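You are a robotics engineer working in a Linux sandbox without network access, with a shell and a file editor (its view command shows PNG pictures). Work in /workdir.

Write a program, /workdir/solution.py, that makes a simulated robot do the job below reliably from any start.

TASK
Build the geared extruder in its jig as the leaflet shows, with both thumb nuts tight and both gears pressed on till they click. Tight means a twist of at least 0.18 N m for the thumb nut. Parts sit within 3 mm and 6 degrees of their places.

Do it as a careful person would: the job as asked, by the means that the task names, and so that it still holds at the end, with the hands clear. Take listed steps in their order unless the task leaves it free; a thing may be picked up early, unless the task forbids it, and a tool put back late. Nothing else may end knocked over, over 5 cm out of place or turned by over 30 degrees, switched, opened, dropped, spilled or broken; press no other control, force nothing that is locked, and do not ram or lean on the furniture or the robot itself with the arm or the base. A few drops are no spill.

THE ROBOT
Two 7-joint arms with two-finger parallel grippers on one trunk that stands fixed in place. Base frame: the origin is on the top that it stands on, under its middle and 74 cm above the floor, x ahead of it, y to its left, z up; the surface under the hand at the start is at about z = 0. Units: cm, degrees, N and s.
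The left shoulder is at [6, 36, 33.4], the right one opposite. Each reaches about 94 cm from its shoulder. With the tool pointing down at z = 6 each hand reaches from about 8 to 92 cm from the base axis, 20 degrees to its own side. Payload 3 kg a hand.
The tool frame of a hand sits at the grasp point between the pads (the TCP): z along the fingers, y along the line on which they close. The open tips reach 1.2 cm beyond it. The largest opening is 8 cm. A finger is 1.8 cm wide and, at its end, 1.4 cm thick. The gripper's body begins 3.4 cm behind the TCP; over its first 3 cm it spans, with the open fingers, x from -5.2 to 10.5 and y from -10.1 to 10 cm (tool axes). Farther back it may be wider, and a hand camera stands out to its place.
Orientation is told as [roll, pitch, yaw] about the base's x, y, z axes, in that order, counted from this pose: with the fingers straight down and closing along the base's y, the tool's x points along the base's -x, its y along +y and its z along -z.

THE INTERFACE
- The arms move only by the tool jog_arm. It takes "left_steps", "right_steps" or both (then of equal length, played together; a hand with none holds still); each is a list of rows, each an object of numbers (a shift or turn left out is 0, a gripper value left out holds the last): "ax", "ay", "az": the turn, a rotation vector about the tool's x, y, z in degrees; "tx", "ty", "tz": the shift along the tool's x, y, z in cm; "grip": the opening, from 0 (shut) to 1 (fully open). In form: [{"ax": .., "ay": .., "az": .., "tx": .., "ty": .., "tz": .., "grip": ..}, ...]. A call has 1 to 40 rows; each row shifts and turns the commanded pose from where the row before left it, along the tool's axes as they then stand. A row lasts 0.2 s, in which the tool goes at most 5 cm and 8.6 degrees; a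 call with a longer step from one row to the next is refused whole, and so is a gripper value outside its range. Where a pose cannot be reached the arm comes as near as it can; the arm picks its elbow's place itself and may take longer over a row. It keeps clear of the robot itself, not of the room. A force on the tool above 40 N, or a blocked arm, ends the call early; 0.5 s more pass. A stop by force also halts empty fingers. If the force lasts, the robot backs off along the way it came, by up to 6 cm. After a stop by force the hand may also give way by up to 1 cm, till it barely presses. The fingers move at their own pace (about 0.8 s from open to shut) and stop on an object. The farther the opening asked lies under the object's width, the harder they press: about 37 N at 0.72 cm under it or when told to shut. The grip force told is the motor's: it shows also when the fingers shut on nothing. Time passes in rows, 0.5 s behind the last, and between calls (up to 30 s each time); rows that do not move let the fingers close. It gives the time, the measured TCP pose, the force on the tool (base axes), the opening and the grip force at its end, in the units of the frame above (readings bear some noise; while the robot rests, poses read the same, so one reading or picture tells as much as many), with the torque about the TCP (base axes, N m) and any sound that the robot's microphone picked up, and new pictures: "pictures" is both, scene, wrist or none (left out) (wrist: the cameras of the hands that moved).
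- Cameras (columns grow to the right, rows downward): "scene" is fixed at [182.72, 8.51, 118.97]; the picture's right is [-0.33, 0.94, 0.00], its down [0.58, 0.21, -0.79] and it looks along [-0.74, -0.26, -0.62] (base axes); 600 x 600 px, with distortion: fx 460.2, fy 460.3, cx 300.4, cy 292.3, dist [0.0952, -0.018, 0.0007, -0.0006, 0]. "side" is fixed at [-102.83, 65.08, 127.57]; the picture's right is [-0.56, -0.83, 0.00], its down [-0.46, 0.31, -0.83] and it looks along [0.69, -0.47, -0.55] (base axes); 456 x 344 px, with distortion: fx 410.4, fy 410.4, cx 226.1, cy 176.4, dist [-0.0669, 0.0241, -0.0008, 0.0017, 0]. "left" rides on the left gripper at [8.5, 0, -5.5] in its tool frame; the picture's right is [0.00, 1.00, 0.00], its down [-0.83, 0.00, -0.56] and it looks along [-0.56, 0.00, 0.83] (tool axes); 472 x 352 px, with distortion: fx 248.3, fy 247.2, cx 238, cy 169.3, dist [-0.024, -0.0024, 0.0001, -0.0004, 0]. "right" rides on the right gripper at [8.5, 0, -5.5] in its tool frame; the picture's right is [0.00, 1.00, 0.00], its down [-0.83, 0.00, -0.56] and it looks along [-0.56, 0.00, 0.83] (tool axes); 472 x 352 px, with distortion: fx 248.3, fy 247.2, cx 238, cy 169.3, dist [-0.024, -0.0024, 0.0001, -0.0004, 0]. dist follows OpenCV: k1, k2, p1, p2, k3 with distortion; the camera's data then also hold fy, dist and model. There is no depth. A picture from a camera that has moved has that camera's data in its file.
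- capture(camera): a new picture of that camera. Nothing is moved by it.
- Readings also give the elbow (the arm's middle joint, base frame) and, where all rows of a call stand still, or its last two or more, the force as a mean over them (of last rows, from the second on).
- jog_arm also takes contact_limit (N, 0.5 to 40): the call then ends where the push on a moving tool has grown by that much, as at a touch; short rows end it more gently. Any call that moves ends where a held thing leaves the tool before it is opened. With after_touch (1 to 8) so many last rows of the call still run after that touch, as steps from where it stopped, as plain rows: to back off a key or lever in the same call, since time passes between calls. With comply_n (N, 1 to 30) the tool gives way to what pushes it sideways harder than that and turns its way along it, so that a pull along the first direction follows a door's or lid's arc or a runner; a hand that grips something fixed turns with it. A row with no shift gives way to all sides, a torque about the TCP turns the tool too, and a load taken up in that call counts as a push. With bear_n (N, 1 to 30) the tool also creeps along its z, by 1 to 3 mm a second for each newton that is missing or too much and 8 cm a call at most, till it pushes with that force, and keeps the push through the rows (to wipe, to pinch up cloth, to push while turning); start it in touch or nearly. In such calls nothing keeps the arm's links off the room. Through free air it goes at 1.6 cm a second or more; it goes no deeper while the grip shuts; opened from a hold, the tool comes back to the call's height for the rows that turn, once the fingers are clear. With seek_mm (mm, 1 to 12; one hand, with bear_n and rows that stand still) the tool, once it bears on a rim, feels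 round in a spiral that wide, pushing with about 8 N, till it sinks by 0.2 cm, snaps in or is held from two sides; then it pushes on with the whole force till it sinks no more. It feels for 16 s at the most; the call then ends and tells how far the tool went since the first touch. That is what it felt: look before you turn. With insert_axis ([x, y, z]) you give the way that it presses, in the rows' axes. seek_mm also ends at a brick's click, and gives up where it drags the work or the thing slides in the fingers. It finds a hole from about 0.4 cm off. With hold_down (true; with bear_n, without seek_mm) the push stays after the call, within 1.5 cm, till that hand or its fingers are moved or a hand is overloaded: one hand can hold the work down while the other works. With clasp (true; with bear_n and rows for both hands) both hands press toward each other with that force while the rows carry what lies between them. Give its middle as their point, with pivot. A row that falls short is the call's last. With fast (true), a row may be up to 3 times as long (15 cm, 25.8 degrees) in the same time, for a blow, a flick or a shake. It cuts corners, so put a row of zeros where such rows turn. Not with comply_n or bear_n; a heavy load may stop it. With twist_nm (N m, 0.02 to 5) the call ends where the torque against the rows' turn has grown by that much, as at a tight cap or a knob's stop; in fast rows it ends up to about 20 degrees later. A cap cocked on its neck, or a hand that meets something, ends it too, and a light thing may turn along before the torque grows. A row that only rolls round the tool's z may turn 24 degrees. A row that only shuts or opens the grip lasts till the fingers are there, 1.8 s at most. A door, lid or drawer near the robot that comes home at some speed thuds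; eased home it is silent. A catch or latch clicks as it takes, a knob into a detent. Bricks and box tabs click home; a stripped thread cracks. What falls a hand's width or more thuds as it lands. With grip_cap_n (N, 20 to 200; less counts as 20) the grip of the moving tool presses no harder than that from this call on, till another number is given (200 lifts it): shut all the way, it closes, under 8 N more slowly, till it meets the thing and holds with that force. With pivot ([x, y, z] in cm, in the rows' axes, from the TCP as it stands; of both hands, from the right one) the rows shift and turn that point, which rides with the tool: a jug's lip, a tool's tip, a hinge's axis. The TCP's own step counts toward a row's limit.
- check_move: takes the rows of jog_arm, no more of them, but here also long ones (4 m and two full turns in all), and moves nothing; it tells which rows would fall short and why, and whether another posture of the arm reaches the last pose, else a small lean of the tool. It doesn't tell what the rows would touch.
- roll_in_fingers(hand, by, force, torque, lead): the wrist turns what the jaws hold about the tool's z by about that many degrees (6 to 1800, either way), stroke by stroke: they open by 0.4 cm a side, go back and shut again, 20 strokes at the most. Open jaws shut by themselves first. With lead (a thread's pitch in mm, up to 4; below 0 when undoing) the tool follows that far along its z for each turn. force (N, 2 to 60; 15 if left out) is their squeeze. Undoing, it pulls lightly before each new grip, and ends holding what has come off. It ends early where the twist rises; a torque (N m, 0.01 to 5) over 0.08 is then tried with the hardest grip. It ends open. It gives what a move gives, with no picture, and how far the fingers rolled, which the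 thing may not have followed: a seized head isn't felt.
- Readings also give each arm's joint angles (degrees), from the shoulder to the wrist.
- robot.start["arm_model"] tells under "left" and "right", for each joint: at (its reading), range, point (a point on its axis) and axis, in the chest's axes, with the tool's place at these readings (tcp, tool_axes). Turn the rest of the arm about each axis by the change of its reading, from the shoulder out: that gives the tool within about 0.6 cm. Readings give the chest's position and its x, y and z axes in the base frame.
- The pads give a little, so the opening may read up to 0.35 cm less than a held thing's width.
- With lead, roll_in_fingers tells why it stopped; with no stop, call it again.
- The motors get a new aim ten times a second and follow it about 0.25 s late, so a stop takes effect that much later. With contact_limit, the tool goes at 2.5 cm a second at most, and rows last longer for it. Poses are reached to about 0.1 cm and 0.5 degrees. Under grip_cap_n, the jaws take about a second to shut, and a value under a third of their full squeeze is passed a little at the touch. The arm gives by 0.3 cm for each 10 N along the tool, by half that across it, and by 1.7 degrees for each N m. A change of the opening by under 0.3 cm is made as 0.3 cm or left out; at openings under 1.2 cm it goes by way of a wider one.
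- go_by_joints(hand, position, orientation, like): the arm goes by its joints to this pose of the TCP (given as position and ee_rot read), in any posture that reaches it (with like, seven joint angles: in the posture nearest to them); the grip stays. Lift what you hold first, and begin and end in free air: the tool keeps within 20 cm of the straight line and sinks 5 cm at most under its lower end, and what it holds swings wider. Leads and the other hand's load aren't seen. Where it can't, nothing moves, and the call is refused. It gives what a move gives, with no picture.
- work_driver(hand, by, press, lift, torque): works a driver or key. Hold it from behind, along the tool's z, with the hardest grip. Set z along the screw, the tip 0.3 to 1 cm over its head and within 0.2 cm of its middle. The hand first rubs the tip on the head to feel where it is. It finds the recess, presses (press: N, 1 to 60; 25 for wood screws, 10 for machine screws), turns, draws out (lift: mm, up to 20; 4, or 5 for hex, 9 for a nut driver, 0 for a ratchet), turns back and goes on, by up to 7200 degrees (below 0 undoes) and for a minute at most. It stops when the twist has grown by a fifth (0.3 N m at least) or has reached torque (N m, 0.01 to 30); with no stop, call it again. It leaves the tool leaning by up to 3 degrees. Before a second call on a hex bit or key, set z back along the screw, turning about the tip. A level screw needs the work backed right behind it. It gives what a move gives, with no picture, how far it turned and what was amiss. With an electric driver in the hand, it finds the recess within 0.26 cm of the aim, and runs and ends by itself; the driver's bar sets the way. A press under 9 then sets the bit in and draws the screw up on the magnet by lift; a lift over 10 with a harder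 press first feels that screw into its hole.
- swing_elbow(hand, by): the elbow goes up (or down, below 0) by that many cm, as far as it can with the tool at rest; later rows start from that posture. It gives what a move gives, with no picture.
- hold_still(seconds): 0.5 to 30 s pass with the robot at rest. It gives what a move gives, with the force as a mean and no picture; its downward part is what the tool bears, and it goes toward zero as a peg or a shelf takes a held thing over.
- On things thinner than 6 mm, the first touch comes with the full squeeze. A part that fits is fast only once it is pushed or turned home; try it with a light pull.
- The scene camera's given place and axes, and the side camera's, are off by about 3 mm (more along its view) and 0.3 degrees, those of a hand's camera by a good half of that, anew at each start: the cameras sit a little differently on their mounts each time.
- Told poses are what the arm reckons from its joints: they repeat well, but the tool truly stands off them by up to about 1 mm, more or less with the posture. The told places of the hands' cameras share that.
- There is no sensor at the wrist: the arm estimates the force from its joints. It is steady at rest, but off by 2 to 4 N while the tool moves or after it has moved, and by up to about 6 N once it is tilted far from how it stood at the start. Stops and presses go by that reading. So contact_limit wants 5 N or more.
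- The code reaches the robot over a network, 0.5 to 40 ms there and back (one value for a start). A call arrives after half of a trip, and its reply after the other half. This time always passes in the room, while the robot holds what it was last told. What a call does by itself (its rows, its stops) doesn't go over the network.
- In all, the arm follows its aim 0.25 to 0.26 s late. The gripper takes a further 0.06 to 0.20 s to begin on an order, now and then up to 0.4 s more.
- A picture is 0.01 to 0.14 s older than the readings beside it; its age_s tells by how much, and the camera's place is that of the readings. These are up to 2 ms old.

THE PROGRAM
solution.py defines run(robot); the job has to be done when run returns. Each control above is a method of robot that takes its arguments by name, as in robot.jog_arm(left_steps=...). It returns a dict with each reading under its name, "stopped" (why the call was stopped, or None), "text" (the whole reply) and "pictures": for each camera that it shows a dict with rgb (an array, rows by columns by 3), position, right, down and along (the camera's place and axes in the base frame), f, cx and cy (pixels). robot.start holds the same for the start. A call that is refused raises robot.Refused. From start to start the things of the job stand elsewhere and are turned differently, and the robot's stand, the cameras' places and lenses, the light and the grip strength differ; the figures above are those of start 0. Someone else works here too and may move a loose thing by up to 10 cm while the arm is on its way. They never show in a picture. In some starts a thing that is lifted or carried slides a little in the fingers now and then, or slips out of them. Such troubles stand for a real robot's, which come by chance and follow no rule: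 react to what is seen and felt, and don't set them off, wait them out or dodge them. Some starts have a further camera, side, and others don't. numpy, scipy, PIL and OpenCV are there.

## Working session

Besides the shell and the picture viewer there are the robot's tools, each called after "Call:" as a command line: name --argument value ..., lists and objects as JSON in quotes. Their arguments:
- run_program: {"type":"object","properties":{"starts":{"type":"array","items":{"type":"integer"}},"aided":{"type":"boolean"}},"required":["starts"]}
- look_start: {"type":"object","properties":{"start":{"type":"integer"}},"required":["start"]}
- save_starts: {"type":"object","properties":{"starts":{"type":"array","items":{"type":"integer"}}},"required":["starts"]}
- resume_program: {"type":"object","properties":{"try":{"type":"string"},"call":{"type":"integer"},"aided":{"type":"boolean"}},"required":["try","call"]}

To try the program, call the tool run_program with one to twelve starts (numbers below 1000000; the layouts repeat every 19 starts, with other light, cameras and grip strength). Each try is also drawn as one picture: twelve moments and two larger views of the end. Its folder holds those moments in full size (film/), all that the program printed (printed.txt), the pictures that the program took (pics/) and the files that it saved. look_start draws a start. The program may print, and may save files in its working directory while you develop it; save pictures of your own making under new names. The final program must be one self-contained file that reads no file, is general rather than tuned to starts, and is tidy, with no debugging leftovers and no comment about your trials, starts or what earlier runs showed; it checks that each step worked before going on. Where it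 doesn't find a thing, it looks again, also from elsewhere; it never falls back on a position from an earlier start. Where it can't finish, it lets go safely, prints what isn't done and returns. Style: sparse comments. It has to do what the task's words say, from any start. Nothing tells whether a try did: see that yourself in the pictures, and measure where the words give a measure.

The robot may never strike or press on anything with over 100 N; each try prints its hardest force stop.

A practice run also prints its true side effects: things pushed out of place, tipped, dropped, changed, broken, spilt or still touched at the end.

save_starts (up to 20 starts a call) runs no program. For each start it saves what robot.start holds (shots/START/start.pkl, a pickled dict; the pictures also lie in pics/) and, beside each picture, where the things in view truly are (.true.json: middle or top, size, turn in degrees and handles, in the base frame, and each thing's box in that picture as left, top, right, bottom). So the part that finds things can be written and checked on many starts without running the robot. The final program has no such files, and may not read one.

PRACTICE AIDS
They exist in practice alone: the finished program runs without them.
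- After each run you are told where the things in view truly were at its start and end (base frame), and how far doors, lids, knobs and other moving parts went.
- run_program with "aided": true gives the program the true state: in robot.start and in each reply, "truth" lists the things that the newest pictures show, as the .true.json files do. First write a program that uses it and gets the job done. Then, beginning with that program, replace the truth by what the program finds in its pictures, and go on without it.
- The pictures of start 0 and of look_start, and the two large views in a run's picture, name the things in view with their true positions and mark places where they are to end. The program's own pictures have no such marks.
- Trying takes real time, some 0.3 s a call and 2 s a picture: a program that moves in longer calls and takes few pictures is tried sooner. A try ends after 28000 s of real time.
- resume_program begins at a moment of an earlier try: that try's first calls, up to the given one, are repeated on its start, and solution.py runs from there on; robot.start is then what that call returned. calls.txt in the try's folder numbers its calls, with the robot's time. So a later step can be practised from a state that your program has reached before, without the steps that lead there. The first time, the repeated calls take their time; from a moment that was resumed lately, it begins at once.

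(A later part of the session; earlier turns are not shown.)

```bash
cd /workdir && cat dev/p4_world.py
```

```text
# ---------------------------------------------------------------- what is where

WANTED = (COVER, WHEEL, IDLER, GUIDE, BEARING, BEARING, SHAFT, PINION, SPRING, NUT, NUT, MOTOR)
HOLDERS = {BEARING: [(22.5, -9, 0.8), (28, -9, 0.8)], SHAFT: [(16.5, -9, 0.18)], COVER: [(0, -15, 1.0)]}
PATCHES = {WHEEL: (8, 70), IDLER: (2.5, 20), GUIDE: (0.5, 6), BEARING: (0.5, 4), SHAFT: (0.3, 2.5), PINION: (1.5, 9),
           SPRING: (0.6, 5), COVER: (15, 120), MOTOR: (0.5, 35), NUT: (1.5, 14)}


def find_frame(view):
    """The frame's pose and the score for it: it is the large grey thing on the wood."""
    found = []
    for place in view.blobs("grey", BOARD + DECK, 50, 220):
        sights = [Sight(view, FRAME, place, [])]
        shifts = lattice((3.5, 3.5, 0), 0.25)
        tries = [match(sights, pose([*place[:2], BOARD], R), shifts) for R in FRAME.upright]
        found += [climb(sights, T, [EZ], [EX, EY], (2, 1)) for _, T in sorted(tries, key=lambda t: -t[0])[:4]]
    return best_of(found)


class Relief:
    """The height of whatever stands on the table, as it is and widened by each of the margins."""
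    CELL, CORNER, SIZE = 0.1, np.array([-10, -50]), np.array([1150, 900])
    MARGINS = (0, 1, 2, 4, 10)

    def __init__(self, bodies):
        heights = np.zeros(self.SIZE, np.float32)
        for radius, top in ((4.5, 6), (2.5, 99)):  # the robot's camera pole
            cv2.circle(heights, self.cell(np.zeros(2))[::-1].tolist(), int(radius / self.CELL), top, -1)
        for body in bodies:
            for solid in body.shape.solids:
                corners = apply(body.T, solid[2])
                (x0, y0), (x1, y1) = self.cell(corners.min(0)), self.cell(corners.max(0)) + 1
                eye = np.r_[corners.mean(0)[:2], 1e4]
                x, y = np.mgrid[x0:x1, y0:y1] * self.CELL
                rays = np.stack([x + self.CORNER[0], y + self.CORNER[1], 0 * x], -1) - eye
                hit = body.shape.cast(apply(inv(body.T), eye), rays @ body.T[:3, :3], solid)[..., 0]
                heights[x0:x1, y0:y1] = np.maximum(heights[x0:x1, y0:y1], eye[2] * (1 - hit))
        self.maps = [heights]
        for more in np.diff(self.MARGINS):
            self.maps.append(cv2.dilate(self.maps[-1], disc(more)))

    def cell(self, points):
        return np.rint((points[..., :2] - self.CORNER) / self.CELL).astype(int).clip(0, self.SIZE - 1)

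    def lifts(self, points):
        """For each margin, how far each set of points has to be raised to be clear."""
        x, y = np.moveaxis(self.cell(points), -1, 0)
        return np.array([(heights[x, y] - points[..., 2]).max(-1) for heights in self.maps])


class World:
    def __init__(self, kit):
        self.frame, self.board = Body(FRAME, kit), Body(KIT_BOARD, kit)
        self.leaflet = Body(LEAFLET, kit @ pose((0, -27, -0.4)))
        self.parts = []

    def bodies(self, *but):
        return [b for b in [self.frame, self.board, self.leaflet] + self.parts if b not in but]

    def relief(self, *but):
        return Relief(self.bodies(*but))

    def loose(self, kind=None):
        return [p for p in self.parts if p.seat is None and kind in (None, p.kind)]

    def move_kit(self, T):
        self.frame.T = T
        for part in self.parts:
            if part.seat is not None:
                part.T = T @ part.seat

    def beyond_board(self, place):
        x, y, _ = apply(inv(self.board.T), place)
        return max(abs(x) - 34, abs(y + 7.5) - 17)

    @staticmethod
    def resting(kind, place, R, ground):
        """The part with its middle over this place, lying on the ground."""
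        T = pose(place - R @ kind.shape.middle(), R)
        return shifted(T, EZ * (ground - apply(T, kind.shape.corners)[:, 2].min()))

    def sights(self, views, kind, place, *but):
        opaque = [b for b in self.bodies(*but) if b.kind is not COVER]
        return [Sight(v, kind, place, opaque) for v in views if v.shows(v.project(place)) and v.depth(place) > 3]

    def fit_furniture(self, views):
        sights = [Sight(v, KIT_BOARD, self.board.middle(), [self.frame]) for v in views]
        self.board.T = refine(sights, self.board.T, spread=(0.3, 0.3, 0.02, 0.01, 0.01, 1), reaches=(4, 3, 2, 2))
        sights = [Sight(v, LEAFLET, self.leaflet.middle(), []) for v in views]
        for reach, step in ((8, 0.4), (2, 0.2)):
            shifts = lattice((reach, reach / 2, 0), step) @ self.board.T[:3, :3].T
            yaws = np.arange(-4, 4.1) * reach / 8
            self.leaflet.T = best_of(match(sights, self.leaflet.T @ pose(yaw=a), shifts) for a in yaws)[1]
        self.leaflet.T = refine(sights, self.leaflet.T, spread=(3, 3, 0.02, 0.02, 0.02, 3), reaches=(9, 7, 5, 4, 3, 2))

    def track(self, body, views, reach=0.3, turn=0.1):
        """Follows a small sideways shift of a body; gives the score and the pose."""
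        sights = self.sights(views, body.kind, body.middle(), body)
        if not sights:
            return 0.0, body.T
        _, T = match(sights, body.T, lattice((reach, reach, 0), 0.05))
        T = refine(sights, T, body.T, (reach / 6, reach / 6, 0.001, 0.005, 0.005, turn), reaches=(3, 2, 2, 1.5))
        return match(sights, T)[0], T

    def follow_frame(self, views):
        score, T = self.track(self.frame, views)
        if score > FRAME.sure:
            self.move_kit(T)

    def seeds(self, kind, views, but):
        known = [b for b in self.bodies(self.board, but) if b.kind is not COVER]
        places = []
        for view in views:
            for place in view.blobs(kind.colour, BOARD + 0.9, *PATCHES[kind], known):
                if self.beyond_board(place) < 22 and all(norm(place - p) > 1 for p in places):
                    places.append(place)
        return places

    def spot(self, kind, views, but=None, fallen=False):
        """The likeliest pose of a part of this kind that is not yet known, with its score."""
        others = [p.middle() for p in self.parts if p is not but and p.kind is kind]
        best = 0.0, None
        for holder in HOLDERS.get(kind, ()):
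            T = self.board.T @ pose(holder)
            place = apply(T, kind.shape.middle())
            sights = self.sights(views, kind, place, but)
            if sights and all(norm(place - p) > 2 for p in others):
                best = best_of([best, match(sights, T, lattice((0.3, 0.3, 0), 0.06))])
        if best[0] > kind.sure:
            return best
        reach = 3.0 if kind is MOTOR else 0.8 + 0.25 * kind.shape.radius()
        relief = self.relief(but)
        for place in self.seeds(kind, views, but):
            nearest = sorted(views, key=lambda v: norm(v.project(place) - v.centre))[:3]
            sights = self.sights(nearest, kind, place, but)
            shifts = lattice((reach, reach, 0.45 * (len(sights) > 1)), 0.15)
            ground = BOARD * (self.beyond_board(place) < 0)
            turns = kind.upright + kind.fallen * fallen
            tries = [match(sights, self.resting(kind, place, R, ground), shifts) for R in turns]
            for score, T in sorted(tries, key=lambda t: -t[0])[:2]:
                if score > 0.6 * max(best[0], kind.sure):
                    score, T = climb(sights, T, [EX, EY, EZ], [EX, EY, EZ][:1 + min(len(sights), 2)], (14, 7))
                    if all(norm(apply(T, kind.shape.middle()) - p) > 2 for p in others):
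                        unsupported = abs(relief.lifts(apply(T, kind.shape.wire))[0])
                        best = best_of([best, (score * ramp(unsupported, 2.5, 0.7), T)])
        return best

    def examine(self, part, views):
        """The part's pose in close views, with the score for it; level unless it clearly leans."""
        kind, place = part.kind, part.middle()
        sights = self.sights(views, kind, place, part)
        if not sights:
            return 0.0, part.T
        shifts = lattice((0.8, 0.8, 0.3), 0.1)
        guesses = [part.T] + [turned(kind.shape, part.T, R) for R in kind.upright + kind.fallen]
        tries = sorted((match(sights, T, shifts) for T in guesses), key=lambda t: -t[0])
        fits = [refine(sights, climb(sights, T, [EX, EY, EZ], [EX, EY, EZ], (12, 5))[1]) for _, T in tries[:3]]
        score, T = best_of((match(sights, T)[0], T) for T in fits)
        lying = [(T @ S)[:3, :3] @ rest.T @ EZ for S in kind.alike for rest in kind.rests]
        flat = turned(kind.shape, T, swing(max(lying, key=lambda up: up[2]), EZ) @ T[:3, :3])
        flat = refine(sights, flat, spread=(1, 1, 1, 0.01, 0.01, 10))
        flat_score = match(sights, flat)[0]
        lean = norm(rotvec(flat @ inv(T))[:2])
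        return (flat_score, flat) if lean < 4 or flat_score > score - 0.02 else (score, T)
```

```bash
cd /workdir && cat dev/p5_arm.py dev/p6_plan.py
```

```text
# ---------------------------------------------------------------- the arms

CAMERA = np.array([8.5, 0, -5.5])
GAZE = np.array([-0.56, 0, 0.83])
ROW = ("tx", "ty", "tz", "ax", "ay", "az")
OPEN = 8.0
TOUCH = 6.0


class Mishap(Exception):
    """Something did not work, and can be tried again."""


def tool_axes(yaw, pitch=0.0):
    return rot(EZ * yaw) @ rot(EY * pitch) @ DOWN


def camera_pose(place, R):
    return pose(np.asarray(place, float) - R @ CAMERA, R)


def surface(x0, x1, y0, y1, z0, z1, step):
    """Points on the sides of a box in the tool's axes, and on its face toward the finger tips."""
    x, y, z = np.meshgrid(*(np.linspace(a, b, 2 + int((b - a) / step)) for a, b in ((x0, x1), (y0, y1), (z0, z1))))
    return np.stack([x, y, z], -1)[(x == x0) | (x == x1) | (y == y0) | (y == y1) | (z == z1)]


PALM = np.concatenate([surface(-2, 2, -10.2, 10.2, -3.6, -3.4, 0.9), surface(-3, 3, -10.3, 10.3, -9, -5, 2),
                       surface(-5.2, -2.9, -2, 2, -6, -4.3, 0.9), surface(7.2, 10.7, -2, 2, -8, -4.7, 0.9),
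                       surface(-6, 7, -6, 6, -20, -10, 3)])


@lru_cache(None)
def finger_points(width, gap):
    """Points on the room that the fingers take between these openings."""
    x, share, z = surface(-1, 1, 0, 2, -2.7, 1.2, 0.36).T
    back = ramp(z, 1.2, -2.2)
    y = width / 2 + share / 2 * ((gap - width) / 2 + 1.45 + 1.2 * back)
    half = np.c_[x * (0.87 + 0.18 * back), y, z]
    return np.r_[half, half * [1, -1, 1]]


def eased(n):
    """Shares of a way for about n rows that start and end gently."""
    rows = np.arange(int(np.ceil(n)) + 3 if n > 1 else 1 + int(3 * n))
    speed = np.minimum(np.minimum(rows + 1, rows[::-1] + 0.5), 3)
    return np.cumsum(speed) / speed.sum()


class Arm:
    def __init__(self, robot, side):
        self.robot, self.side = robot, side
        self.sign = 1 if side == "left" else -1
        self.shoulder = np.array([6, 36 * self.sign, 33.4])
        self.home = pose((35, 48 * self.sign, 38), DOWN)
        self.calibrated, self.woods = False, []
        self.load = self.held = None  # the part in the fingers, and its pose in the tool's axes
        self.read(robot.start)
        self.mount = inv(self.T) @ camera_of(robot.start["pictures"][side])

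    def read(self, reply):
        position, angles, self.gap = (reply[f"{self.side}_{k}"] for k in ("position", "ee_rot", "finger_gap"))
        self.T = pose(position, Rotation.from_euler("xyz", angles, degrees=True).as_matrix() @ DOWN)
        self.force, self.torque = (np.array(reply[f"{self.side}_{k}"]) for k in ("ft_force", "wrist_torque"))
        if self.load:
            self.load.T = self.T @ self.held
        return reply

    def _wrist(self, tools):
        """The wrist's middle, and the direction from it to the hand's axis."""
        along = tools[..., :3, 2]
        out = tools[..., :3, 3] - 20.7 * along - self.shoulder
        across = unit(out - along * np.sum(out * along, -1)[..., None])
        return self.shoulder + out - 8.8 * across, across

    def twist(self, tools):
        """The last joint's angle from the middle of its range."""
        x, y = (np.sum(self._wrist(tools)[1] * tools[..., :3, i], -1) for i in (0, 1))
        return wrap(np.degrees(np.arctan2(-y, -x)) + 45 * self.sign)

    def strain(self, tools):
        """A cost that grows toward the limits of the arm, and is infinite beyond them."""
        stretch, twist = norm(self._wrist(tools)[0] - self.shoulder), np.abs(self.twist(tools))
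        cost = ramp(stretch, 68, 71) + ramp(twist, 120, 150) + twist / 500
        return np.where((stretch < 71) & (stretch > 22) & (twist < 150), cost, np.inf)

    def wrist_points(self, tools):
        wrist, across = self._wrist(tools)
        axis = np.cross(tools[:, :3, 2], across)
        grid = product(np.arange(-12, 12.1, 2), np.arange(-8, 8.1, 2))
        return np.stack([wrist + a * axis + b * across - 5.5 * EZ for a, b in grid], 1)

    def lifts(self, relief, tools, width, gap):
        """For each margin, how far the hand has to be raised from each pose to be clear."""
        bulk = np.concatenate([apply_each(tools, PALM), self.wrist_points(tools)], 1)
        return np.maximum(relief.lifts(apply_each(tools, finger_points(width, gap))), relief.lifts(bulk)[[3, 3, 3, 4, 4]])

    def line(self, start, end, stride=3.5):
        """Poses along a straight way, on which the hand turns the way that its last joint allows."""
        ends = []
        for T in (start, end):
            lean = swing(-EZ, T[:3, 2])
            x, y, _ = T[:3, 3] - self.shoulder
            about = np.degrees(np.arctan2(y, x)) + self.twist(T) - 45 * self.sign
            ends.append(np.r_[T[:3, 3], rotvec(lean), about + wrap(yaw_of(lean.T @ T[:3, :3] @ DOWN) - about)])
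        way = ends[1] - ends[0]
        shares = eased(max(norm(way[:3]) / stride, (norm(way[3:6]) + abs(way[6])) / 8))
        return [pose(v[:3], rot(v[3:6]) @ tool_axes(v[6])) for v in ends[0] + shares[:, None] * way]

    def jog(self, rows, **options):
        return self.read(self.robot.jog_arm(**{f"{self.side}_steps": rows}, **options))

    def follow(self, poses, **options):
        steps = [inv(a) @ b for a, b in zip([self.T] + poses, poses)]
        rows = [dict(zip(ROW, np.r_[step[:3, 3], rotvec(step)].tolist())) for step in steps]
        for first in range(0, len(rows), 40):
            reply = self.jog(rows[first:first + 40], **options)
            if reply["stopped"]:
                break
        return reply

    def move(self, T, stride=3.5, **options):
        return self.follow(self.line(self.T, T, stride), **options)

    def feel(self, T, stride=0.4):
        """Moves slowly; tells whether it touched something on the way."""
        return bool(self.move(T, stride, contact_limit=TOUCH)["stopped"])

    def off(self, T):
        return norm(self.T[:3, 3] - T[:3, 3]) + 0.03 * norm(rotvec(inv(self.T) @ T))

    def settle(self, T, within=0.07):
        """Goes slowly to a pose and trims what the joints' friction leaves; tells whether it got there."""
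        touched = self.off(T) > 0.2 and self.feel(T)
        for _ in range(3):
            if not touched and self.off(T) > within:
                touched = self.feel(blend(self.T, T, 0.7))
        return not touched

    def grip(self, gap):
        return self.jog([{"grip": float(np.clip(gap / OPEN, 0, 1))}, {}])

    def look(self):
        picture = self.jog([{}], pictures="wrist")["pictures"][self.side]
        wood = wood_colour(picture["rgb"])
        if wood is not None:
            self.woods.append(wood)
        return View(picture, self.T, self.gap, self.mount, np.median(self.woods, 0) if self.woods else WOOD)


# ---------------------------------------------------------------- grasps

Plan = namedtuple("Plan", "cost arm index width gap pick relabel")
ROLLS = (0, -12, 12)  # the jaws square up a part that they meet this much askew


@lru_cache(None)
def grasps_of(kind):
    """The tool's poses in the part's axes, with the width and the cost of each."""
    found = []
    for middle, closing, width, half, cost in kind.grips:
        face = middle + lattice((1, 1, 1), 1 / 3) * half
        hand = np.r_[finger_points(width + 0.3, width + 0.3), PALM[PALM[:, 2] > -5]]
        options = []
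        for side, angle in product((1, -1), range(0, 360, 15)):
            R = rot(closing * angle) @ np.c_[np.cross(EZ, closing * side), closing * side, -EZ]
            for beyond, aside in product((-0.2, 0, 0.2, 0.4, 0.6, 0.85), (0, 0.3, -0.3, 0.6, -0.6)):
                G = pose(middle + R @ [aside, 0, beyond - 1.2], R)
                x, _, z = apply(inv(G), face).T
                covered = ramp(np.maximum(abs(x), abs(z - 0.35)), 0.95, 0.6).mean()
                if covered > 0.15 and kind.shape.distance(apply(G, hand)).min() > 0.05:
                    options.append((G, covered, cost + 0.5 * abs(aside)))
        most = max(covered for _, covered, _ in options)
        found += [(G, width, extra + 0.8 * (most / covered - 1)) for G, covered, extra in options]
    return [np.array(column) for column in zip(*found)]


def lean_of(tools):
    return np.degrees(np.arccos(np.clip(-tools[..., 2, 2], -1, 1)))


def crowding(lifts):
    """A cost for a hand that comes near things, infinite where it would touch them."""
    return np.where(lifts[1] < 0, np.array([1, 0.5, 1, 0.6, 0.3]) @ ramp(lifts, -0.12, 0.2), np.inf)


def plan_pick(part, grasps, widths, costs, arm, relief, shunned):
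    """The cheapest of these grasps by which the arm can take the part, other than as it failed before."""
    starts = np.array([part.T @ S for S in part.kind.alike])
    rolls = np.array([pose(EZ * 0.7, rot(EX * a)) @ pose(-EZ * 0.7) for a in ROLLS])
    picks = ((starts @ grasps[:, None])[:, :, None] @ rolls).reshape(len(grasps), -1, 4, 4)
    bounds = costs[:, None] + arm.strain(picks) + np.tile(np.abs(ROLLS) / 8, len(starts))
    bounds += np.where(lean_of(picks) < 62, 0.02 * lean_of(picks), np.inf)
    for T in shunned:
        bounds += 1.0 * (np.abs(picks - T)[..., :3, :3].max((-1, -2)) < 0.4)
    best = Plan(np.inf, *[None] * 6)
    for i in np.argsort(bounds.min(1)):
        for slack, extra in ((1.4, 0), (0.7, 0.5)):
            hopeful = np.flatnonzero(bounds[i] + extra < best.cost)
            if len(hopeful):
                gap = min(widths[i] + slack, OPEN)
                totals = bounds[i, hopeful] + extra + crowding(arm.lifts(relief, picks[i, hopeful], widths[i], gap))
                if totals.min() < best.cost:
                    j = hopeful[totals.argmin()]
                    S = part.kind.alike[j // len(ROLLS)]
                    best = Plan(totals.min(), arm, i, widths[i], gap, picks[i, j], S)
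    return best


def plan_rests(kind, goals, worth, arm, relief):
    """For each grasp, the cost of setting the part down in the best of these poses, and that pose."""
    grasps, widths, costs = grasps_of(kind)
    puts = goals @ grasps[:, None]
    totals = worth + arm.strain(puts) + np.where(lean_of(puts) < 62, 0.01 * lean_of(puts), np.inf)
    for i in np.flatnonzero(np.isfinite(totals).any(1)):
        few = np.argsort(totals[i])[:4]
        checked = totals[i, few] + crowding(arm.lifts(relief, puts[i, few], widths[i], widths[i] + 1))
        totals[i] = np.inf
        totals[i, few] = checked
    return costs + totals.min(1), goals[totals.argmin(1)]
```

```bash
cd /workdir && cat dev/p7_job.py
```

```text
# ---------------------------------------------------------------- the job

# seat: the part's place in the kit's axes; on: the step whose part it goes onto; entry: how high over the seat it
# meets that; yaws, tips, width: how the fingers hold it; short: how high over the seat they have to let go;
# press: the point on the part and the opening with which the finger tips press it home.
Step = namedtuple("Step", "kind seat on entry yaws tips width short press")
STEPS = (
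    Step(MOTOR, (MOTOR_X, 0, 0.5), None, 1.7, (0, 180), (0, 0, 2.2), 4.2, 0, None),
    Step(BEARING, (SHAFT_X, 0, DECK), None, 0.4, (0,), (0, 0, 0.4), 2.4, 0.1, ((0, 0, 0.8), 0.3)),
    Step(SHAFT, (SHAFT_X, 0, DECK), 1, 0.8, (0,), (0, 0, 2.75), 0.8, 0, None),
    Step(IDLER, (*PIVOT, DECK), None, 1.2, (90, -90), (0, -0.35, 0.2), 1.4, 0.15, ((0, -0.3, 0.8), 0.9)),
    Step(BEARING, (*np.add(PIVOT, IDLER_PIN), DECK + 0.8), 3, 0.9, (0,), (0, 0, 0.2), 2.4, 0.3, ((0, 0, 0.8), 0.3)),
    Step(GUIDE, (*SOCKET, DECK), None, 0.5, (-90, 90), (0, -0.15, 1.4), 1.4, 0.2, ((0, 0, 2.0), 0.3)),
    Step(SPRING, (-5.64, 2.0, DECK + 0.6), None, 1.0, (-90,), (0, 0.15, -0.05), 2.2, 0.58, ((0, 0.15, 0.6), 0.3)),
    Step(COVER, (0, 0, POST_TOP), None, 2.7, (0, 180), (0.6, 0, -0.3), 4.4, 0, ((0.6, 0, 0.6), 2.5)),
    Step(NUT, (STUDS_X[0], 0, COVER_TOP), None, 0.65, (0,), (0, 0, 0.3), 2.6, 0, None),
    Step(NUT, (STUDS_X[1], 0, COVER_TOP), None, 0.65, (0,), (0, 0, 0.3), 2.6, 0, None),
    Step(PINION, (MOTOR_X, 0, 5.1), 0, 1.8, (0,), (0, 0, 1.15), 1.5, 0, None),
    Step(WHEEL, (SHAFT_X, 0, 5.1), 2, 2.0, (0,), (0, 0, 1.15), 2.4, 0, None),
)


def grasps_for(step):
    return np.array([pose(np.add(step.tips, EZ * 1.2), tool_axes(yaw)) for yaw in step.yaws])


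def misfit(part, goal):
    """How far the part is from the goal: sideways, in height and in degrees."""
    away = part.middle() - apply(goal, part.shape.middle())
    if part.kind.period < 40:
        angle = min(angle_between((part.T @ S)[:3, 2], goal[:3, 2]) for S in part.kind.alike)
    elif part.kind is SPRING:
        angle = abs(wrap(angle_between(part.T[:3, 0], goal[:3, 0]), 180))
    else:
        angle = min(norm(rotvec(inv(goal) @ part.T @ S)) for S in part.kind.alike)
    return norm(away[:2]), away[2], angle


class Builder:
    def __init__(self, robot):
        self.robot = robot
        self.arms = Arm(robot, "left"), Arm(robot, "right")
        self.world = None
        self.built, self.shunned = [], []

    # ---- getting about

    def go(self, poses):
        reply = self.arm.follow(poses)
        if reply["stopped"] or self.arm.off(poses[-1]) > 1.5:
            raise Mishap(f"the arm did not get there ({reply['stopped']})")

    def travel(self, goal):
        """Goes up, across and down, high enough to clear any loose part wherever it has been put."""
        arm, start = self.arm, self.arm.T
        relief = self.world.relief(arm.load) if self.world else Relief([])
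        loose = [p for p in self.world.loose() if p is not arm.load] if self.world else []
        floor = max([apply(p.T, p.shape.corners)[:, 2].max() for p in loose if p.kind is not SHAFT], default=0)
        cargo = apply(arm.held, arm.load.shape.wire) if arm.load else EZ[None] * 1.2
        stride = 2.5 if arm.load else 4.0
        for height in np.arange(min(start[2, 3], goal[2, 3]), 50):
            high = [shifted(T, EZ * max(0, height - T[2, 3])) for T in (start, goal)]
            way = np.array(arm.line(*high, 0.8))
            lowest = apply_each(way, cargo)
            if max(arm.lifts(relief, way, 0, round(arm.gap, 1))[-1].max(), relief.lifts(lowest)[-1].max(),
                   floor - lowest[..., 2].min()) < -1:
                break
        corners = [start] + high + [goal]
        legs = [arm.line(a, b, stride) for a, b in zip(corners, corners[1:]) if not np.allclose(a, b)]
        self.go(sum(legs, []) or [goal])

    def park(self, arm):
        arm.move(shifted(arm.T, EZ * max(0, 36 - arm.T[2, 3])))
        arm.move(arm.home)

    def use(self, arm):
        if arm is not self.arm:
            self.park(self.arm)
            self.arm = arm
        if not arm.calibrated:
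            self.calibrate([])

    def look_from(self, tool):
        self.travel(tool)
        return self.arm.look()

    # ---- looking

    def calibrate(self, views):
        """Finds how the camera sits on the hand, from views all round the frame."""
        arm, frame = self.arm, self.world.frame
        views = list(views)
        for yaw, pitch in ((0, 25), (0, 0), (-90, 0), (-175, 0)):
            R = tool_axes(yaw * arm.sign, pitch)
            views.append(self.look_from(camera_pose(frame.middle() - 17 * R @ GAZE, R)))
        T, arm.mount = calibrate(views, frame.T, arm.mount)
        self.world.move_kit(T)
        arm.calibrated = True

    def wide_view(self, x, y):
        """A view from high over this point, or from as near to there as the arm gets."""
        options = list(product(range(-20, 21), (20, 10, 0)))
        tools = np.array([camera_pose((x + ahead, y, 29), tool_axes(0, pitch)) for ahead, pitch in options])
        costs = self.arm.strain(tools) + [abs(ahead) + 0.25 * (20 - pitch) for ahead, pitch in options]
        return self.look_from(tools[costs.argmin()])

    def survey_views(self, aside=0.0):
        x, y, _ = apply(self.world.board.T, (0, -6, 0))
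        return [self.wide_view(x + ahead, y + aside) for ahead in (-32, -14, 4, 21)]

    def find_kit(self):
        self.park(self.arms[1])
        self.arm.move(shifted(self.arm.T, EZ * max(0, 32 - self.arm.T[2, 3])))
        for x, y in ((40, 0), (50, 12), (30, 12), (45, -12)):
            overview = self.look_from(camera_pose((x, y, 42), tool_axes(0, 20)))
            score, T = find_frame(overview)
            if score > 0.3:
                break
        else:
            raise Mishap("the frame is not to be seen")
        world = self.world = World(T)
        self.calibrate([overview])
        world.board.T = world.frame.T
        views = self.survey_views()
        world.fit_furniture([overview] + views)
        for kind in WANTED:
            score, T = world.spot(kind, views)
            if score > kind.sure:
                world.parts.append(Body(kind, T))

    def viewpoints(self, arm, part):
        """The tool's poses from which the arm can see the part closely, with a cost for each."""
        place, near = part.middle(), 13.5 + 0.6 * part.shape.radius()
        outward = unit(np.cross(place - arm.shoulder, EZ))
        tools, costs = [], []
        for yaw, lean, farther in product(range(0, 360, 20), (-20, 0, 15, 30), (0, 3, 7)):
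            R = rot(outward * lean) @ tool_axes(yaw)
            tools.append(camera_pose(place - (near + farther) * R @ GAZE, R))
            costs.append(0.015 * abs(lean) + 0.2 * farther + 2 * ramp(angle_between(R @ GAZE, -EZ), 40, 70))
        tools = np.array(tools)
        clear = arm.lifts(self.world.relief(), tools, 0, OPEN)[-1] < -1
        return tools, np.where(clear, costs + arm.strain(tools), np.inf)

    def close_views(self, part, count=2):
        tools, costs = self.viewpoints(self.arm, part)
        views = []
        for _ in range(count):
            best = np.argmin(costs + np.abs(self.arm.twist(tools) - self.arm.twist(self.arm.T)) / 150)
            if np.isinf(costs[best]):
                raise Mishap(f"the {part.kind.name} cannot be looked at")
            views.append(self.look_from(tools[best]))
            costs = costs + 4 * ramp(norm(tools[:, :3, :3] @ GAZE - tools[best, :3, :3] @ GAZE), 0.7, 0)
        return views

    def search(self, kind, near=None):
        """Looks for a part round where it was last, and then all over the board."""
        def around():
            return [self.wide_view(max(near[0] - 6, 14), max(near[1], -6) + aside) for aside in (-5, 5)]

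        looks = [self.survey_views, lambda: self.survey_views(14)]
        for look in looks if near is None else [around] + looks:
            score, T = self.world.spot(kind, look(), fallen=True)
            if score > kind.sure:
                self.world.parts.append(Body(kind, T))
                return self.world.parts[-1]
        raise Mishap(f"no {kind.name} is to be seen")

    def study(self, part):
        """Takes a close look at a loose part; tells whether it is still there."""
        score, T = self.world.examine(part, self.close_views(part))
        if score > part.kind.sure:
            part.T = T
        return score > part.kind.sure

    # ---- planning

    def seat_of(self, step):
        T = self.world.frame.T @ pose(step.seat)
        if step.on is not None:
            place = apply(self.built[step.on].T, np.subtract(step.seat, STEPS[step.on].seat) + EZ * step.entry)
            T = shifted(T, (place - T[:3, 3]) * (1, 1, 0))
        return T

    def free_place(self, part):
        """A clear patch of the board on which to set a part down."""
        relief = self.world.relief(part)
        places = apply(self.world.board.T, lattice((22, 8, 0), 1) + (0, -3, 0))
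        around = places[:, None] + lattice((9, 9, 0), 0.5)
        x, y = np.moveaxis(relief.cell(around), -1, 0)
        rough = np.abs(relief.maps[3][x, y] - BOARD) > 0.2
        room = np.where(rough, norm(around - places[:, None]), 9).min(1)
        return places[np.argmax(room.clip(0, part.shape.radius() + 4) - 0.03 * norm(places - part.middle()))]

    def plan_direct(self, part, step, relief):
        """The best way to take the part as the step needs it held."""
        grasps, plans = grasps_for(step), []
        for arm in self.arms:
            costs = arm.strain(self.seat_of(step) @ grasps) + 0.3 * np.arange(len(grasps)) + self.bother(arm)
            plans.append(plan_pick(part, grasps, [step.width] * len(grasps), costs, arm, relief, self.shunned))
        return min(plans, key=lambda plan: plan.cost)

    def bother(self, arm):
        return 0.6 * (arm is not self.arm) + 0.3 * (not arm.calibrated)

    def plan(self, part, step):
        """How to take the part, the grasp, and where to set it down first if it cannot be taken as the step needs."""
        relief, kind = self.world.relief(part), part.kind
        plan = self.plan_direct(part, step, relief)
        best = plan, grasps_for(step)[plan.index or 0], None
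        for rests, extra in ((kind.rests[:1], 1.5), (kind.rests[1:], 12)):
            if best[0].cost > extra + 1 and rests:
                place = self.free_place(part)
                goals = np.array([World.resting(kind, place, S[:3, :3] @ R, BOARD) for R in rests for S in spins(12)])
                worth = [min(self.plan_direct(Body(kind, T), step, relief).cost, 6) for T in goals]
                for arm in self.arms:
                    costs, chosen = plan_rests(kind, goals, np.add(worth, extra + self.bother(arm)), arm, relief)
                    plan = plan_pick(part, *grasps_of(kind)[:2], costs, arm, relief, self.shunned)
                    if plan.cost < best[0].cost:
                        best = plan, grasps_of(kind)[0][plan.index], chosen[plan.index]
        if np.isinf(best[0].cost):
            raise Mishap(f"the fingers cannot get at the {kind.name}")
        return best

    # ---- handling

    def take(self, part, plan, grasp):
        """Picks the part up; tells whether it was still there."""
        arm, pick = self.arm, plan.pick
        up = unit(EZ - pick[:3, 1] * pick[2, 1])
        clear = np.max((apply(part.T, part.shape.corners) - pick[:3, 3]) @ up) + 1.5
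        self.travel(shifted(pick, up * (clear + 1.5)))
        score, T = self.world.track(part, [arm.look()], 0.4, 1.0)
        if score < part.kind.sure:
            return False
        pick, part.T = T @ inv(part.T) @ pick, T @ plan.relabel
        arm.grip(plan.gap)
        if arm.settle(shifted(pick, up * clear), 0.15) and not arm.feel(shifted(pick, up * 0.05)):
            arm.settle(pick)
        if arm.off(pick) > 0.4:
            raise Mishap(f"the fingers met something beside the {part.kind.name}")
        before = arm.T
        arm.grip(0)
        if not plan.width - 0.45 < arm.gap < plan.width + 0.25:
            arm.grip(plan.gap)
            raise Mishap(f"the fingers did not close on the {part.kind.name}")
        arm.load, arm.held = part, shifted(inv(grasp), apply(inv(before), pick[:3, 3]) * (1, 0, 1))
        self.width = arm.gap
        arm.move(shifted(arm.T, up * 3), 0.6)
        self.check_load(arm.look())
        return True

    def check_load(self, view):
        """Sees how the part now lies in the fingers."""
        arm, part = self.arm, self.arm.load
        if arm.gap < self.width - 0.4:
            raise Mishap(f"the {part.kind.name} slipped out of the fingers")
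        sights, axes = self.world.sights([view], part.kind, part.middle(), part), arm.T[:3, :3]
        T = refine(sights, part.T, spread=(0.03, 0.03, 0.003, 0.05, 0.1, 0.2), axes=axes, reaches=(4, 3, 2, 2, 1.5))
        _, slid = climb(sights, T, [axes[:, 1]], [axes[:, 0], axes[:, 2]], (10, 5, 2))
        slid = refine(sights, slid, spread=(0.3, 0.03, 0.3, 0.1, 5, 0.2), axes=axes)
        if match(sights, slid)[0] > match(sights, T)[0] + 0.05:
            T = slid
        arm.held, part.T = inv(arm.T) @ T, T

    def let_go(self, wider=0.4):
        arm = self.arm
        arm.load = None
        arm.grip(arm.gap + wider)
        arm.move(shifted(arm.T, EZ * 3.5), 0.6)
        arm.grip(OPEN)

    def set_down(self, goal):
        tool = goal @ inv(self.arm.held)
        self.travel(shifted(tool, EZ * 2))
        self.arm.settle(shifted(tool, EZ * 0.6), 0.1)
        self.arm.feel(shifted(tool, -EZ * 0.3), 0.1)
        self.let_go(1.0)

    def hover(self, step):
        """Holds the part over its seat and looks; gives the tool's pose with which it would be seated."""
        arm, world = self.arm, self.world
        self.travel(shifted(self.seat_of(step) @ inv(arm.held), EZ * (step.entry + 2)))
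        view = arm.look()
        self.check_load(view)
        world.follow_frame([view])
        return self.seat_of(step) @ inv(arm.held)

    def insert(self, step):
        """Lowers the held part to its seat, and feels for the way in if it does not go straight in."""
        arm = self.arm
        for _ in range(3):
            tool = self.hover(step)
            if arm.settle(shifted(tool, EZ * (step.entry + 0.3)), 0.05):
                arm.feel(shifted(arm.T, EZ * (tool[2, 3] + (step.short or -0.2) - arm.T[2, 3])), 0.12)
            for width in (3, 4):
                if step.short + 0.15 < arm.T[2, 3] - tool[2, 3] < step.entry + 0.3:
                    if not arm.jog([{}] * 3, bear_n=10, seek_mm=width)["stopped"]:
                        break
            away = arm.T[:3, 3] - tool[:3, 3]
            if -0.35 < away[2] < step.short + 0.2 and norm(away[:2]) < 0.6:
                return
            arm.move(shifted(arm.T, EZ * (step.entry + 2 - away[2])), 0.6)
        raise Mishap(f"the {step.kind.name} does not go in")

    def press(self, part, step):
        arm, (point, gap) = self.arm, step.press
        tool = self.seat_of(step) @ pose(np.add(point, EZ * 1.2), tool_axes(step.yaws[0]))
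        arm.grip(gap)
        self.travel(shifted(tool, EZ * 2))
        if arm.settle(shifted(tool, EZ), 0.1):
            arm.move(shifted(tool, -EZ * 0.7), 0.12, contact_limit=14)
        arm.move(shifted(arm.T, EZ * 3.5), 1.0)
        arm.grip(OPEN)

    def inspect(self, part, step):
        views = self.close_views(part)
        self.world.follow_frame(views)
        score, part.T = self.world.examine(part, views)
        if score < part.kind.sure:
            raise Mishap(f"the {part.kind.name} is not where it was put")
        return misfit(part, self.seat_of(step))

    def verify(self, part, step):
        """Makes sure by looking that the part is seated, and presses it home if it stands proud."""
        aside, proud, angle = self.inspect(part, step)
        if step.press and aside < 0.4 and 0.1 < proud < 0.8 and angle < 20:
            self.press(part, step)
            aside, proud, angle = self.inspect(part, step)
        if aside > 0.4 or abs(proud) > 0.25 or angle > 9:
            raise Mishap(f"the {part.kind.name} does not sit in its place")
        part.seat = inv(self.world.frame.T) @ part.T

    def attempt(self, step):
        """Brings a part of the step's kind one move nearer to its seat."""
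        world = self.world
        part = min(world.loose(step.kind), key=lambda p: norm(p.T[:3, 3] - world.frame.T[:3, 3]), default=None)
        part = part or self.search(step.kind)
        self.use(self.plan(part, step)[0].arm)
        if not self.study(part):
            world.parts.remove(part)
            self.search(step.kind, part.middle())
            return
        plan, grasp, rest = self.plan(part, step)
        if plan.arm is not self.arm or not self.take(part, plan, grasp):
            return
        if rest is not None:
            self.set_down(rest)
            return
        self.insert(step)
        self.let_go()
        part.T = self.seat_of(step)
        self.verify(part, step)
        self.built.append(part)

    def build(self, step):
        done = len(self.built)
        for _ in range(6):
            self.attempt(step)
            if len(self.built) > done:
                return
        raise Mishap("gave up")


def run(robot):
    builder = Builder(robot)
    builder.find_kit()
    for step in STEPS[len(builder.built):]:
        builder.build(step)
```

```bash
cd /workdir && cat dev/mk.py dev/dbg.py dev/hooks.py dev/ed.py dev/m.py; ls runs | tail -20
```

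```text
"""mk.py [final] [stop=N] [state=runs/x/stateNNN.pkl] [exp=file]"""
import sys,glob,base64,zlib
a=dict((x.split('=')+[1])[:2] for x in sys.argv[1:])
s=''.join(open(f).read() for f in sorted(glob.glob('/workdir/dev/p[0-9]_*.py')))
if 'final' not in a:
    s+=open('/workdir/dev/dbg.py').read()+'STOP=%s\nSTATE=%r\n'%(a.get('stop',99),base64.b64encode(zlib.compress(open(a['state'],'rb').read())) if 'state' in a else None)+open('/workdir/dev/hooks.py').read()
    if 'exp' in a: s+=open(a['exp']).read()
open('/workdir/solution.py','w').write(s);compile(s,'solution','exec');print(len(s.splitlines()),'lines')


# ================================================================ development hooks
import pickle, time, base64, zlib, traceback
from PIL import Image
np.set_printoptions(precision=2, suppress=True, linewidth=200)
D = dict(calls=0, truth={}, n=0, t0=time.time(), clock=0, b=None)
NM = {'motor': 'extruder motor', 'bearing': 'sealed bearing', 'spring': 'idler spring'}
KINDS = {k.name: k for k in WANTED}
LOG = open('log.txt', 'w', buffering=1); EVENTS = []
def log(*a): print('[%d %.0f]' % (D['calls'], D['clock']), ' '.join(' '.join(map(str, a)).split()).replace('[ ', '[').replace(' ]', ']').replace(',', ''), file=LOG)
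class Spy:
    def __init__(s, r): s.r = r; s.start = r.start; s.Refused = r.Refused
    def __getattr__(s, name):
        def call(**k):
            o = getattr(s.r, name)(**k); D['calls'] += 1; D['clock'] = o.get('clock', D['clock']); D['last'] = o
            tr = o.get('truth')
            if tr and o.get('pictures'): D['truth'] = tr['things'] if isinstance(tr, dict) else tr
            known = ('stopped', 'text', 'clock', 'pictures', 'truth', 'chest')
            std = ('position', 'ee_rot', 'ft_force', 'wrist_torque', 'finger_gap', 'grasp_force', 'joint angles', 'elbow')
            extra = {a: b for a, b in o.items() if not a.startswith(known) and not a.endswith(std) and 'mean' not in a and 'joints allow' not in a}
            if o['stopped'] or extra or 'seek_mm' in k or 'bear_n' in k or name != 'jog_arm':
                h = k.get('hand') or ('left' if 'left_steps' in k else 'right')
                log('   ', name[:4] * (name != 'jog_arm'), {a: b for a, b in k.items() if 'steps' not in a and (a, b) != ('contact_limit', 6)} or '', ('TOUCH' if 'as much as was asked' in o['stopped'] else 'SANK' if 'it sank' in o['stopped'] else 'STOP:' + o['stopped'][26:110]) if o['stopped'] else '', {a[-22:]: b for a, b in extra.items()} or '',
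                    'p', o.get(h + '_position'), 'F', o.get(h + '_ft_force'), 'Tz', o.get(h + '_wrist_torque', [0] * 3)[2], 'gap', o.get(h + '_finger_gap'), o.get(h + '_joint angles') if 'reach' in str(extra) else '')
            return o
        return call
def snap(tag, views, bodies, centre=None, size=130):
    D['n'] += 1; ims = []
    W = D['b'].world
    for v in views:
        im = cv2.resize(v.image.clip(0, 255).astype(np.uint8), None, fx=2, fy=2, interpolation=cv2.INTER_CUBIC)
        for (b, T), col in zip(bodies, ((0, 255, 255), (255, 0, 255), (0, 255, 0))):
            for p in Sight(v, b.kind, b.middle(), [o for o in W.bodies(b) if o.kind is not COVER], 8).edges(T)[1]:
                x, y = np.rint((p + .5) * 2 - .5).astype(int); im[y:y + 2, x:x + 2] = col
        c = (v.project(apply(bodies[0][1], bodies[0][0].shape.middle())).clip(size, v.size - size) * 2).astype(int)
        ims.append(im[c[1] - 2 * size:c[1] + 2 * size, c[0] - 2 * size:c[0] + 2 * size])
    Image.fromarray(np.concatenate(ims, 1)).save('d%03d_%s.jpg' % (D['calls'], tag), quality=88)
def brief(T): return '%s yaw %.1f tilt %.1f' % (T[:3, 3], yaw_of(T), angle_between(EZ, T[:3, 2]))
def terr(kind, T):
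    c = [t for t in D['truth'] if t['name'] == NM.get(kind.name, kind.name)]
    if not c: return ''
    m = apply(T, kind.shape.middle()); t = min(c, key=lambda t: norm(m - t['centre']))
    return '| true %s yaw %s tilt %s err %s' % (t['centre'], t.get('yaw'), t.get('tilt'), m - t['centre'])
def hook(cls, name):
    def deco(f):
        orig = getattr(cls, name)
        setattr(cls, name, lambda *a, **k: f(orig, *a, **k))
    return deco
def dump(b):
    w = b.world
    return dict(calls=D['calls'], frame=w.frame.T, board=w.board.T, leaflet=w.leaflet.T, arm=b.arms.index(b.arm),
                parts=[(p.kind.name, p.T, p.seat) for p in w.parts], built=[w.parts.index(p) for p in b.built],
                arms=[(a.mount, a.calibrated, a.woods, w.parts.index(a.load) if a.load else None, a.held) for a in b.arms])
def restore(b, s):
    w = b.world = World(s['frame']); w.board.T = s['board']; w.leaflet.T = s['leaflet']; b.arm = b.arms[s['arm']]; D['calls'] = s['calls']
    for n, T, seat in s['parts']:
        w.parts.append(Body(KINDS[n], T)); w.parts[-1].seat = seat
    b.built = [w.parts[i] for i in s['built']]
    for a, (a.mount, a.calibrated, a.woods, load, a.held) in zip(b.arms, s['arms']):
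        a.load = None if load is None else w.parts[load]
    b.width = b.arm.width = b.arm.gap
def keep(b): pickle.dump(dump(b), open('state%03d.pkl' % D['calls'], 'wb'))
#HOOKS
@hook(Builder, '__init__')
def _(orig, b, robot): orig(b, robot); D['b'] = b
@hook(Arm, 'look')
def _(orig, a):
    v = orig(a); v.meta = (D.setdefault('pics', 0), a.T, a.gap, a.side, np.median(a.woods, 0)); D['pics'] += 1; return v
def event(name, part, views):
    b = D['b']; EVENTS.append((name, b.world.parts.index(part) if part in b.world.parts else getattr(part, 'name', None), [v.meta for v in views], dump(b), D['truth']))
@hook(Builder, 'inspect')
def _(orig, b, *a):
    r = orig(b, *a); log('MISFIT', np.array(r)); return r
@hook(World, 'examine')
def _(orig, w, part, views):
    event('examine', part, views)
    sc, T = orig(w, part, views); log('examine', part.kind.name, '%.2f' % sc, brief(T), terr(part.kind, T)); snap('ex', views, [(part, T)]); return sc, T
@hook(World, 'spot')
def _(orig, w, kind, *a, **k):
    event('spot', kind, a[0]); sc, T = orig(w, kind, *a, **k); log('spot', kind.name, '%.2f' % sc, brief(T) if T is not None else None); return sc, T
@hook(World, 'track')
def _(orig, w, body, views, *a, **k):
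    event('track', body, views); sc, T = orig(w, body, views, *a, **k); log('track', body.kind.name, '%.2f' % sc, 'moved', T[:3, 3] - body.T[:3, 3], '%.1f' % yaw_of(T @ inv(body.T)))
    load = D['b'].arm.load
    snap('tr', views, ([(load, load.T)] if load else []) + [(body, T)]); return sc, T
@hook(Arm, 'feel')
def _(orig, a, T, *r):
    o = orig(a, T, *r); D.setdefault('errs', []).append(np.rint(np.r_[(a.T[:3, 3] - T[:3, 3]) * 100, norm(rotvec(a.T @ inv(T))) * 10]).astype(int).tolist()); return o
@hook(Arm, 'settle')
def _(orig, a, *r):
    D['errs'] = []; o = orig(a, *r); log('settle', *D['errs']); return o
@hook(Builder, 'calibrate')
def _(orig, b, *r):
    orig(b, *r); log('calibrated', b.arm.side, brief(b.world.frame.T), 'mount', b.arm.mount[:3, 3])
@hook(Builder, 'plan')
def _(orig, b, *a):
    p, g, rest = orig(b, *a); log('plan %.2f' % p.cost, p.arm.side, 'gap %.1f yaw %.0f lean %.0f' % (p.gap, yaw_of(p.pick[:3, :3] @ DOWN), lean_of(p.pick)), 'direct' if rest is None else 'tips %s via ' % apply(g, EZ * 1.2) + brief(rest)); return p, g, rest
@hook(Builder, 'check_load')
def _(orig, b, view):
    a = b.arm; event('load', a.load, [view]); h = a.held; r = orig(b, view); p = a.load; m = p.shape.middle()
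    log('load gap %.2f' % a.gap, 'score %.2f' % match(b.world.sights([view], p.kind, p.middle(), p), p.T)[0], 'change', apply(a.held, m) - apply(h, m), rotvec(a.held @ inv(h)), terr(p.kind, p.T)); snap('ld', [view], [(p, p.T)]); return r
@hook(Builder, 'insert')
def _(orig, b, step, *a):
    keep(b); r = orig(b, step, *a); log('inserted', r, 'at', brief(inv(b.seat_of(step)) @ b.arm.T @ b.arm.held)); return r
@hook(Builder, 'build')
def _(orig, b, step):
    if len(b.built) >= STOP: raise SystemExit
    keep(b); log('=== STEP', len(b.built), step.kind.name, 'real %.0f' % (time.time() - D['t0'])); return orig(b, step)
@hook(Builder, 'find_kit')
def _(orig, b):
    if STATE: restore(b, pickle.loads(zlib.decompress(base64.b64decode(STATE))))
    else: orig(b)
    if 'experiment' in globals(): experiment(b); raise SystemExit
_run = run
def run(robot):
    try: _run(Spy(robot))
    except SystemExit: pass
    except Exception as e: traceback.print_exc(file=LOG); print(repr(e))
    pickle.dump(EVENTS, open('events.pkl', 'wb')); print('built', len(D['b'].built))
    if D['b'].world: keep(D['b'])
    log('END real %.0f cpu %.0f' % (time.time() - D['t0'], time.process_time()), 'built', len(D['b'].built))
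def sub(p,*pairs):
    import glob
    p=glob.glob('/workdir/dev/'+p+'*.py')[0];s=open(p).read()
    for a,b in zip(pairs[::2],pairs[1::2]):
        assert a in s,a
        s=s.replace(a,b)
    open(p,'w').write(s)
def between(p,a,b,new):
    import glob
    p=glob.glob('/workdir/dev/'+p+'*.py')[0];s=open(p).read();i=s.index(a);j=s.index(b,i+1) if b else len(s)
    open(p,'w').write(s[:i]+new+s[j:])
"""m.py dir cols [scale] patterns... -> /tmp/a.jpg"""
import sys,glob;sys.path.insert(0,'/workdir/dev')
from util import *
d=glob.glob('/workdir/runs/'+sys.argv[1]+'*')[0] if '_' not in sys.argv[1] else '/workdir/runs/'+sys.argv[1];cols=int(sys.argv[2]);sc=float(sys.argv[3]);ims=[]
for p in sys.argv[4:]:
    for f in sorted(glob.glob(d+'/'+p+'*[gG]')):
        im=np.array(Image.open(f).convert('RGB'));h=im.shape[0]
        for part in ([im[:,i:i+h].copy() for i in range(0,im.shape[1],h)] if f.endswith('jpg') else [im]):
            part=cv2.resize(part,None,fx=sc,fy=sc,interpolation=cv2.INTER_AREA);cv2.putText(part,f.split('/')[-1][:-4],(3,14),0,.5,(255,255,255),1);ims.append(part)
save(tile(ims,cols))
005_start13
005_start15
005_start16
005_start3
005_start4
005_start5
005_start7
005_start8
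005_start9
006_start0
007_start0
008_start0
009_start0
009_start1
009_start2
010_start0
010_start1
010_start10
010_start2
010_start6
```

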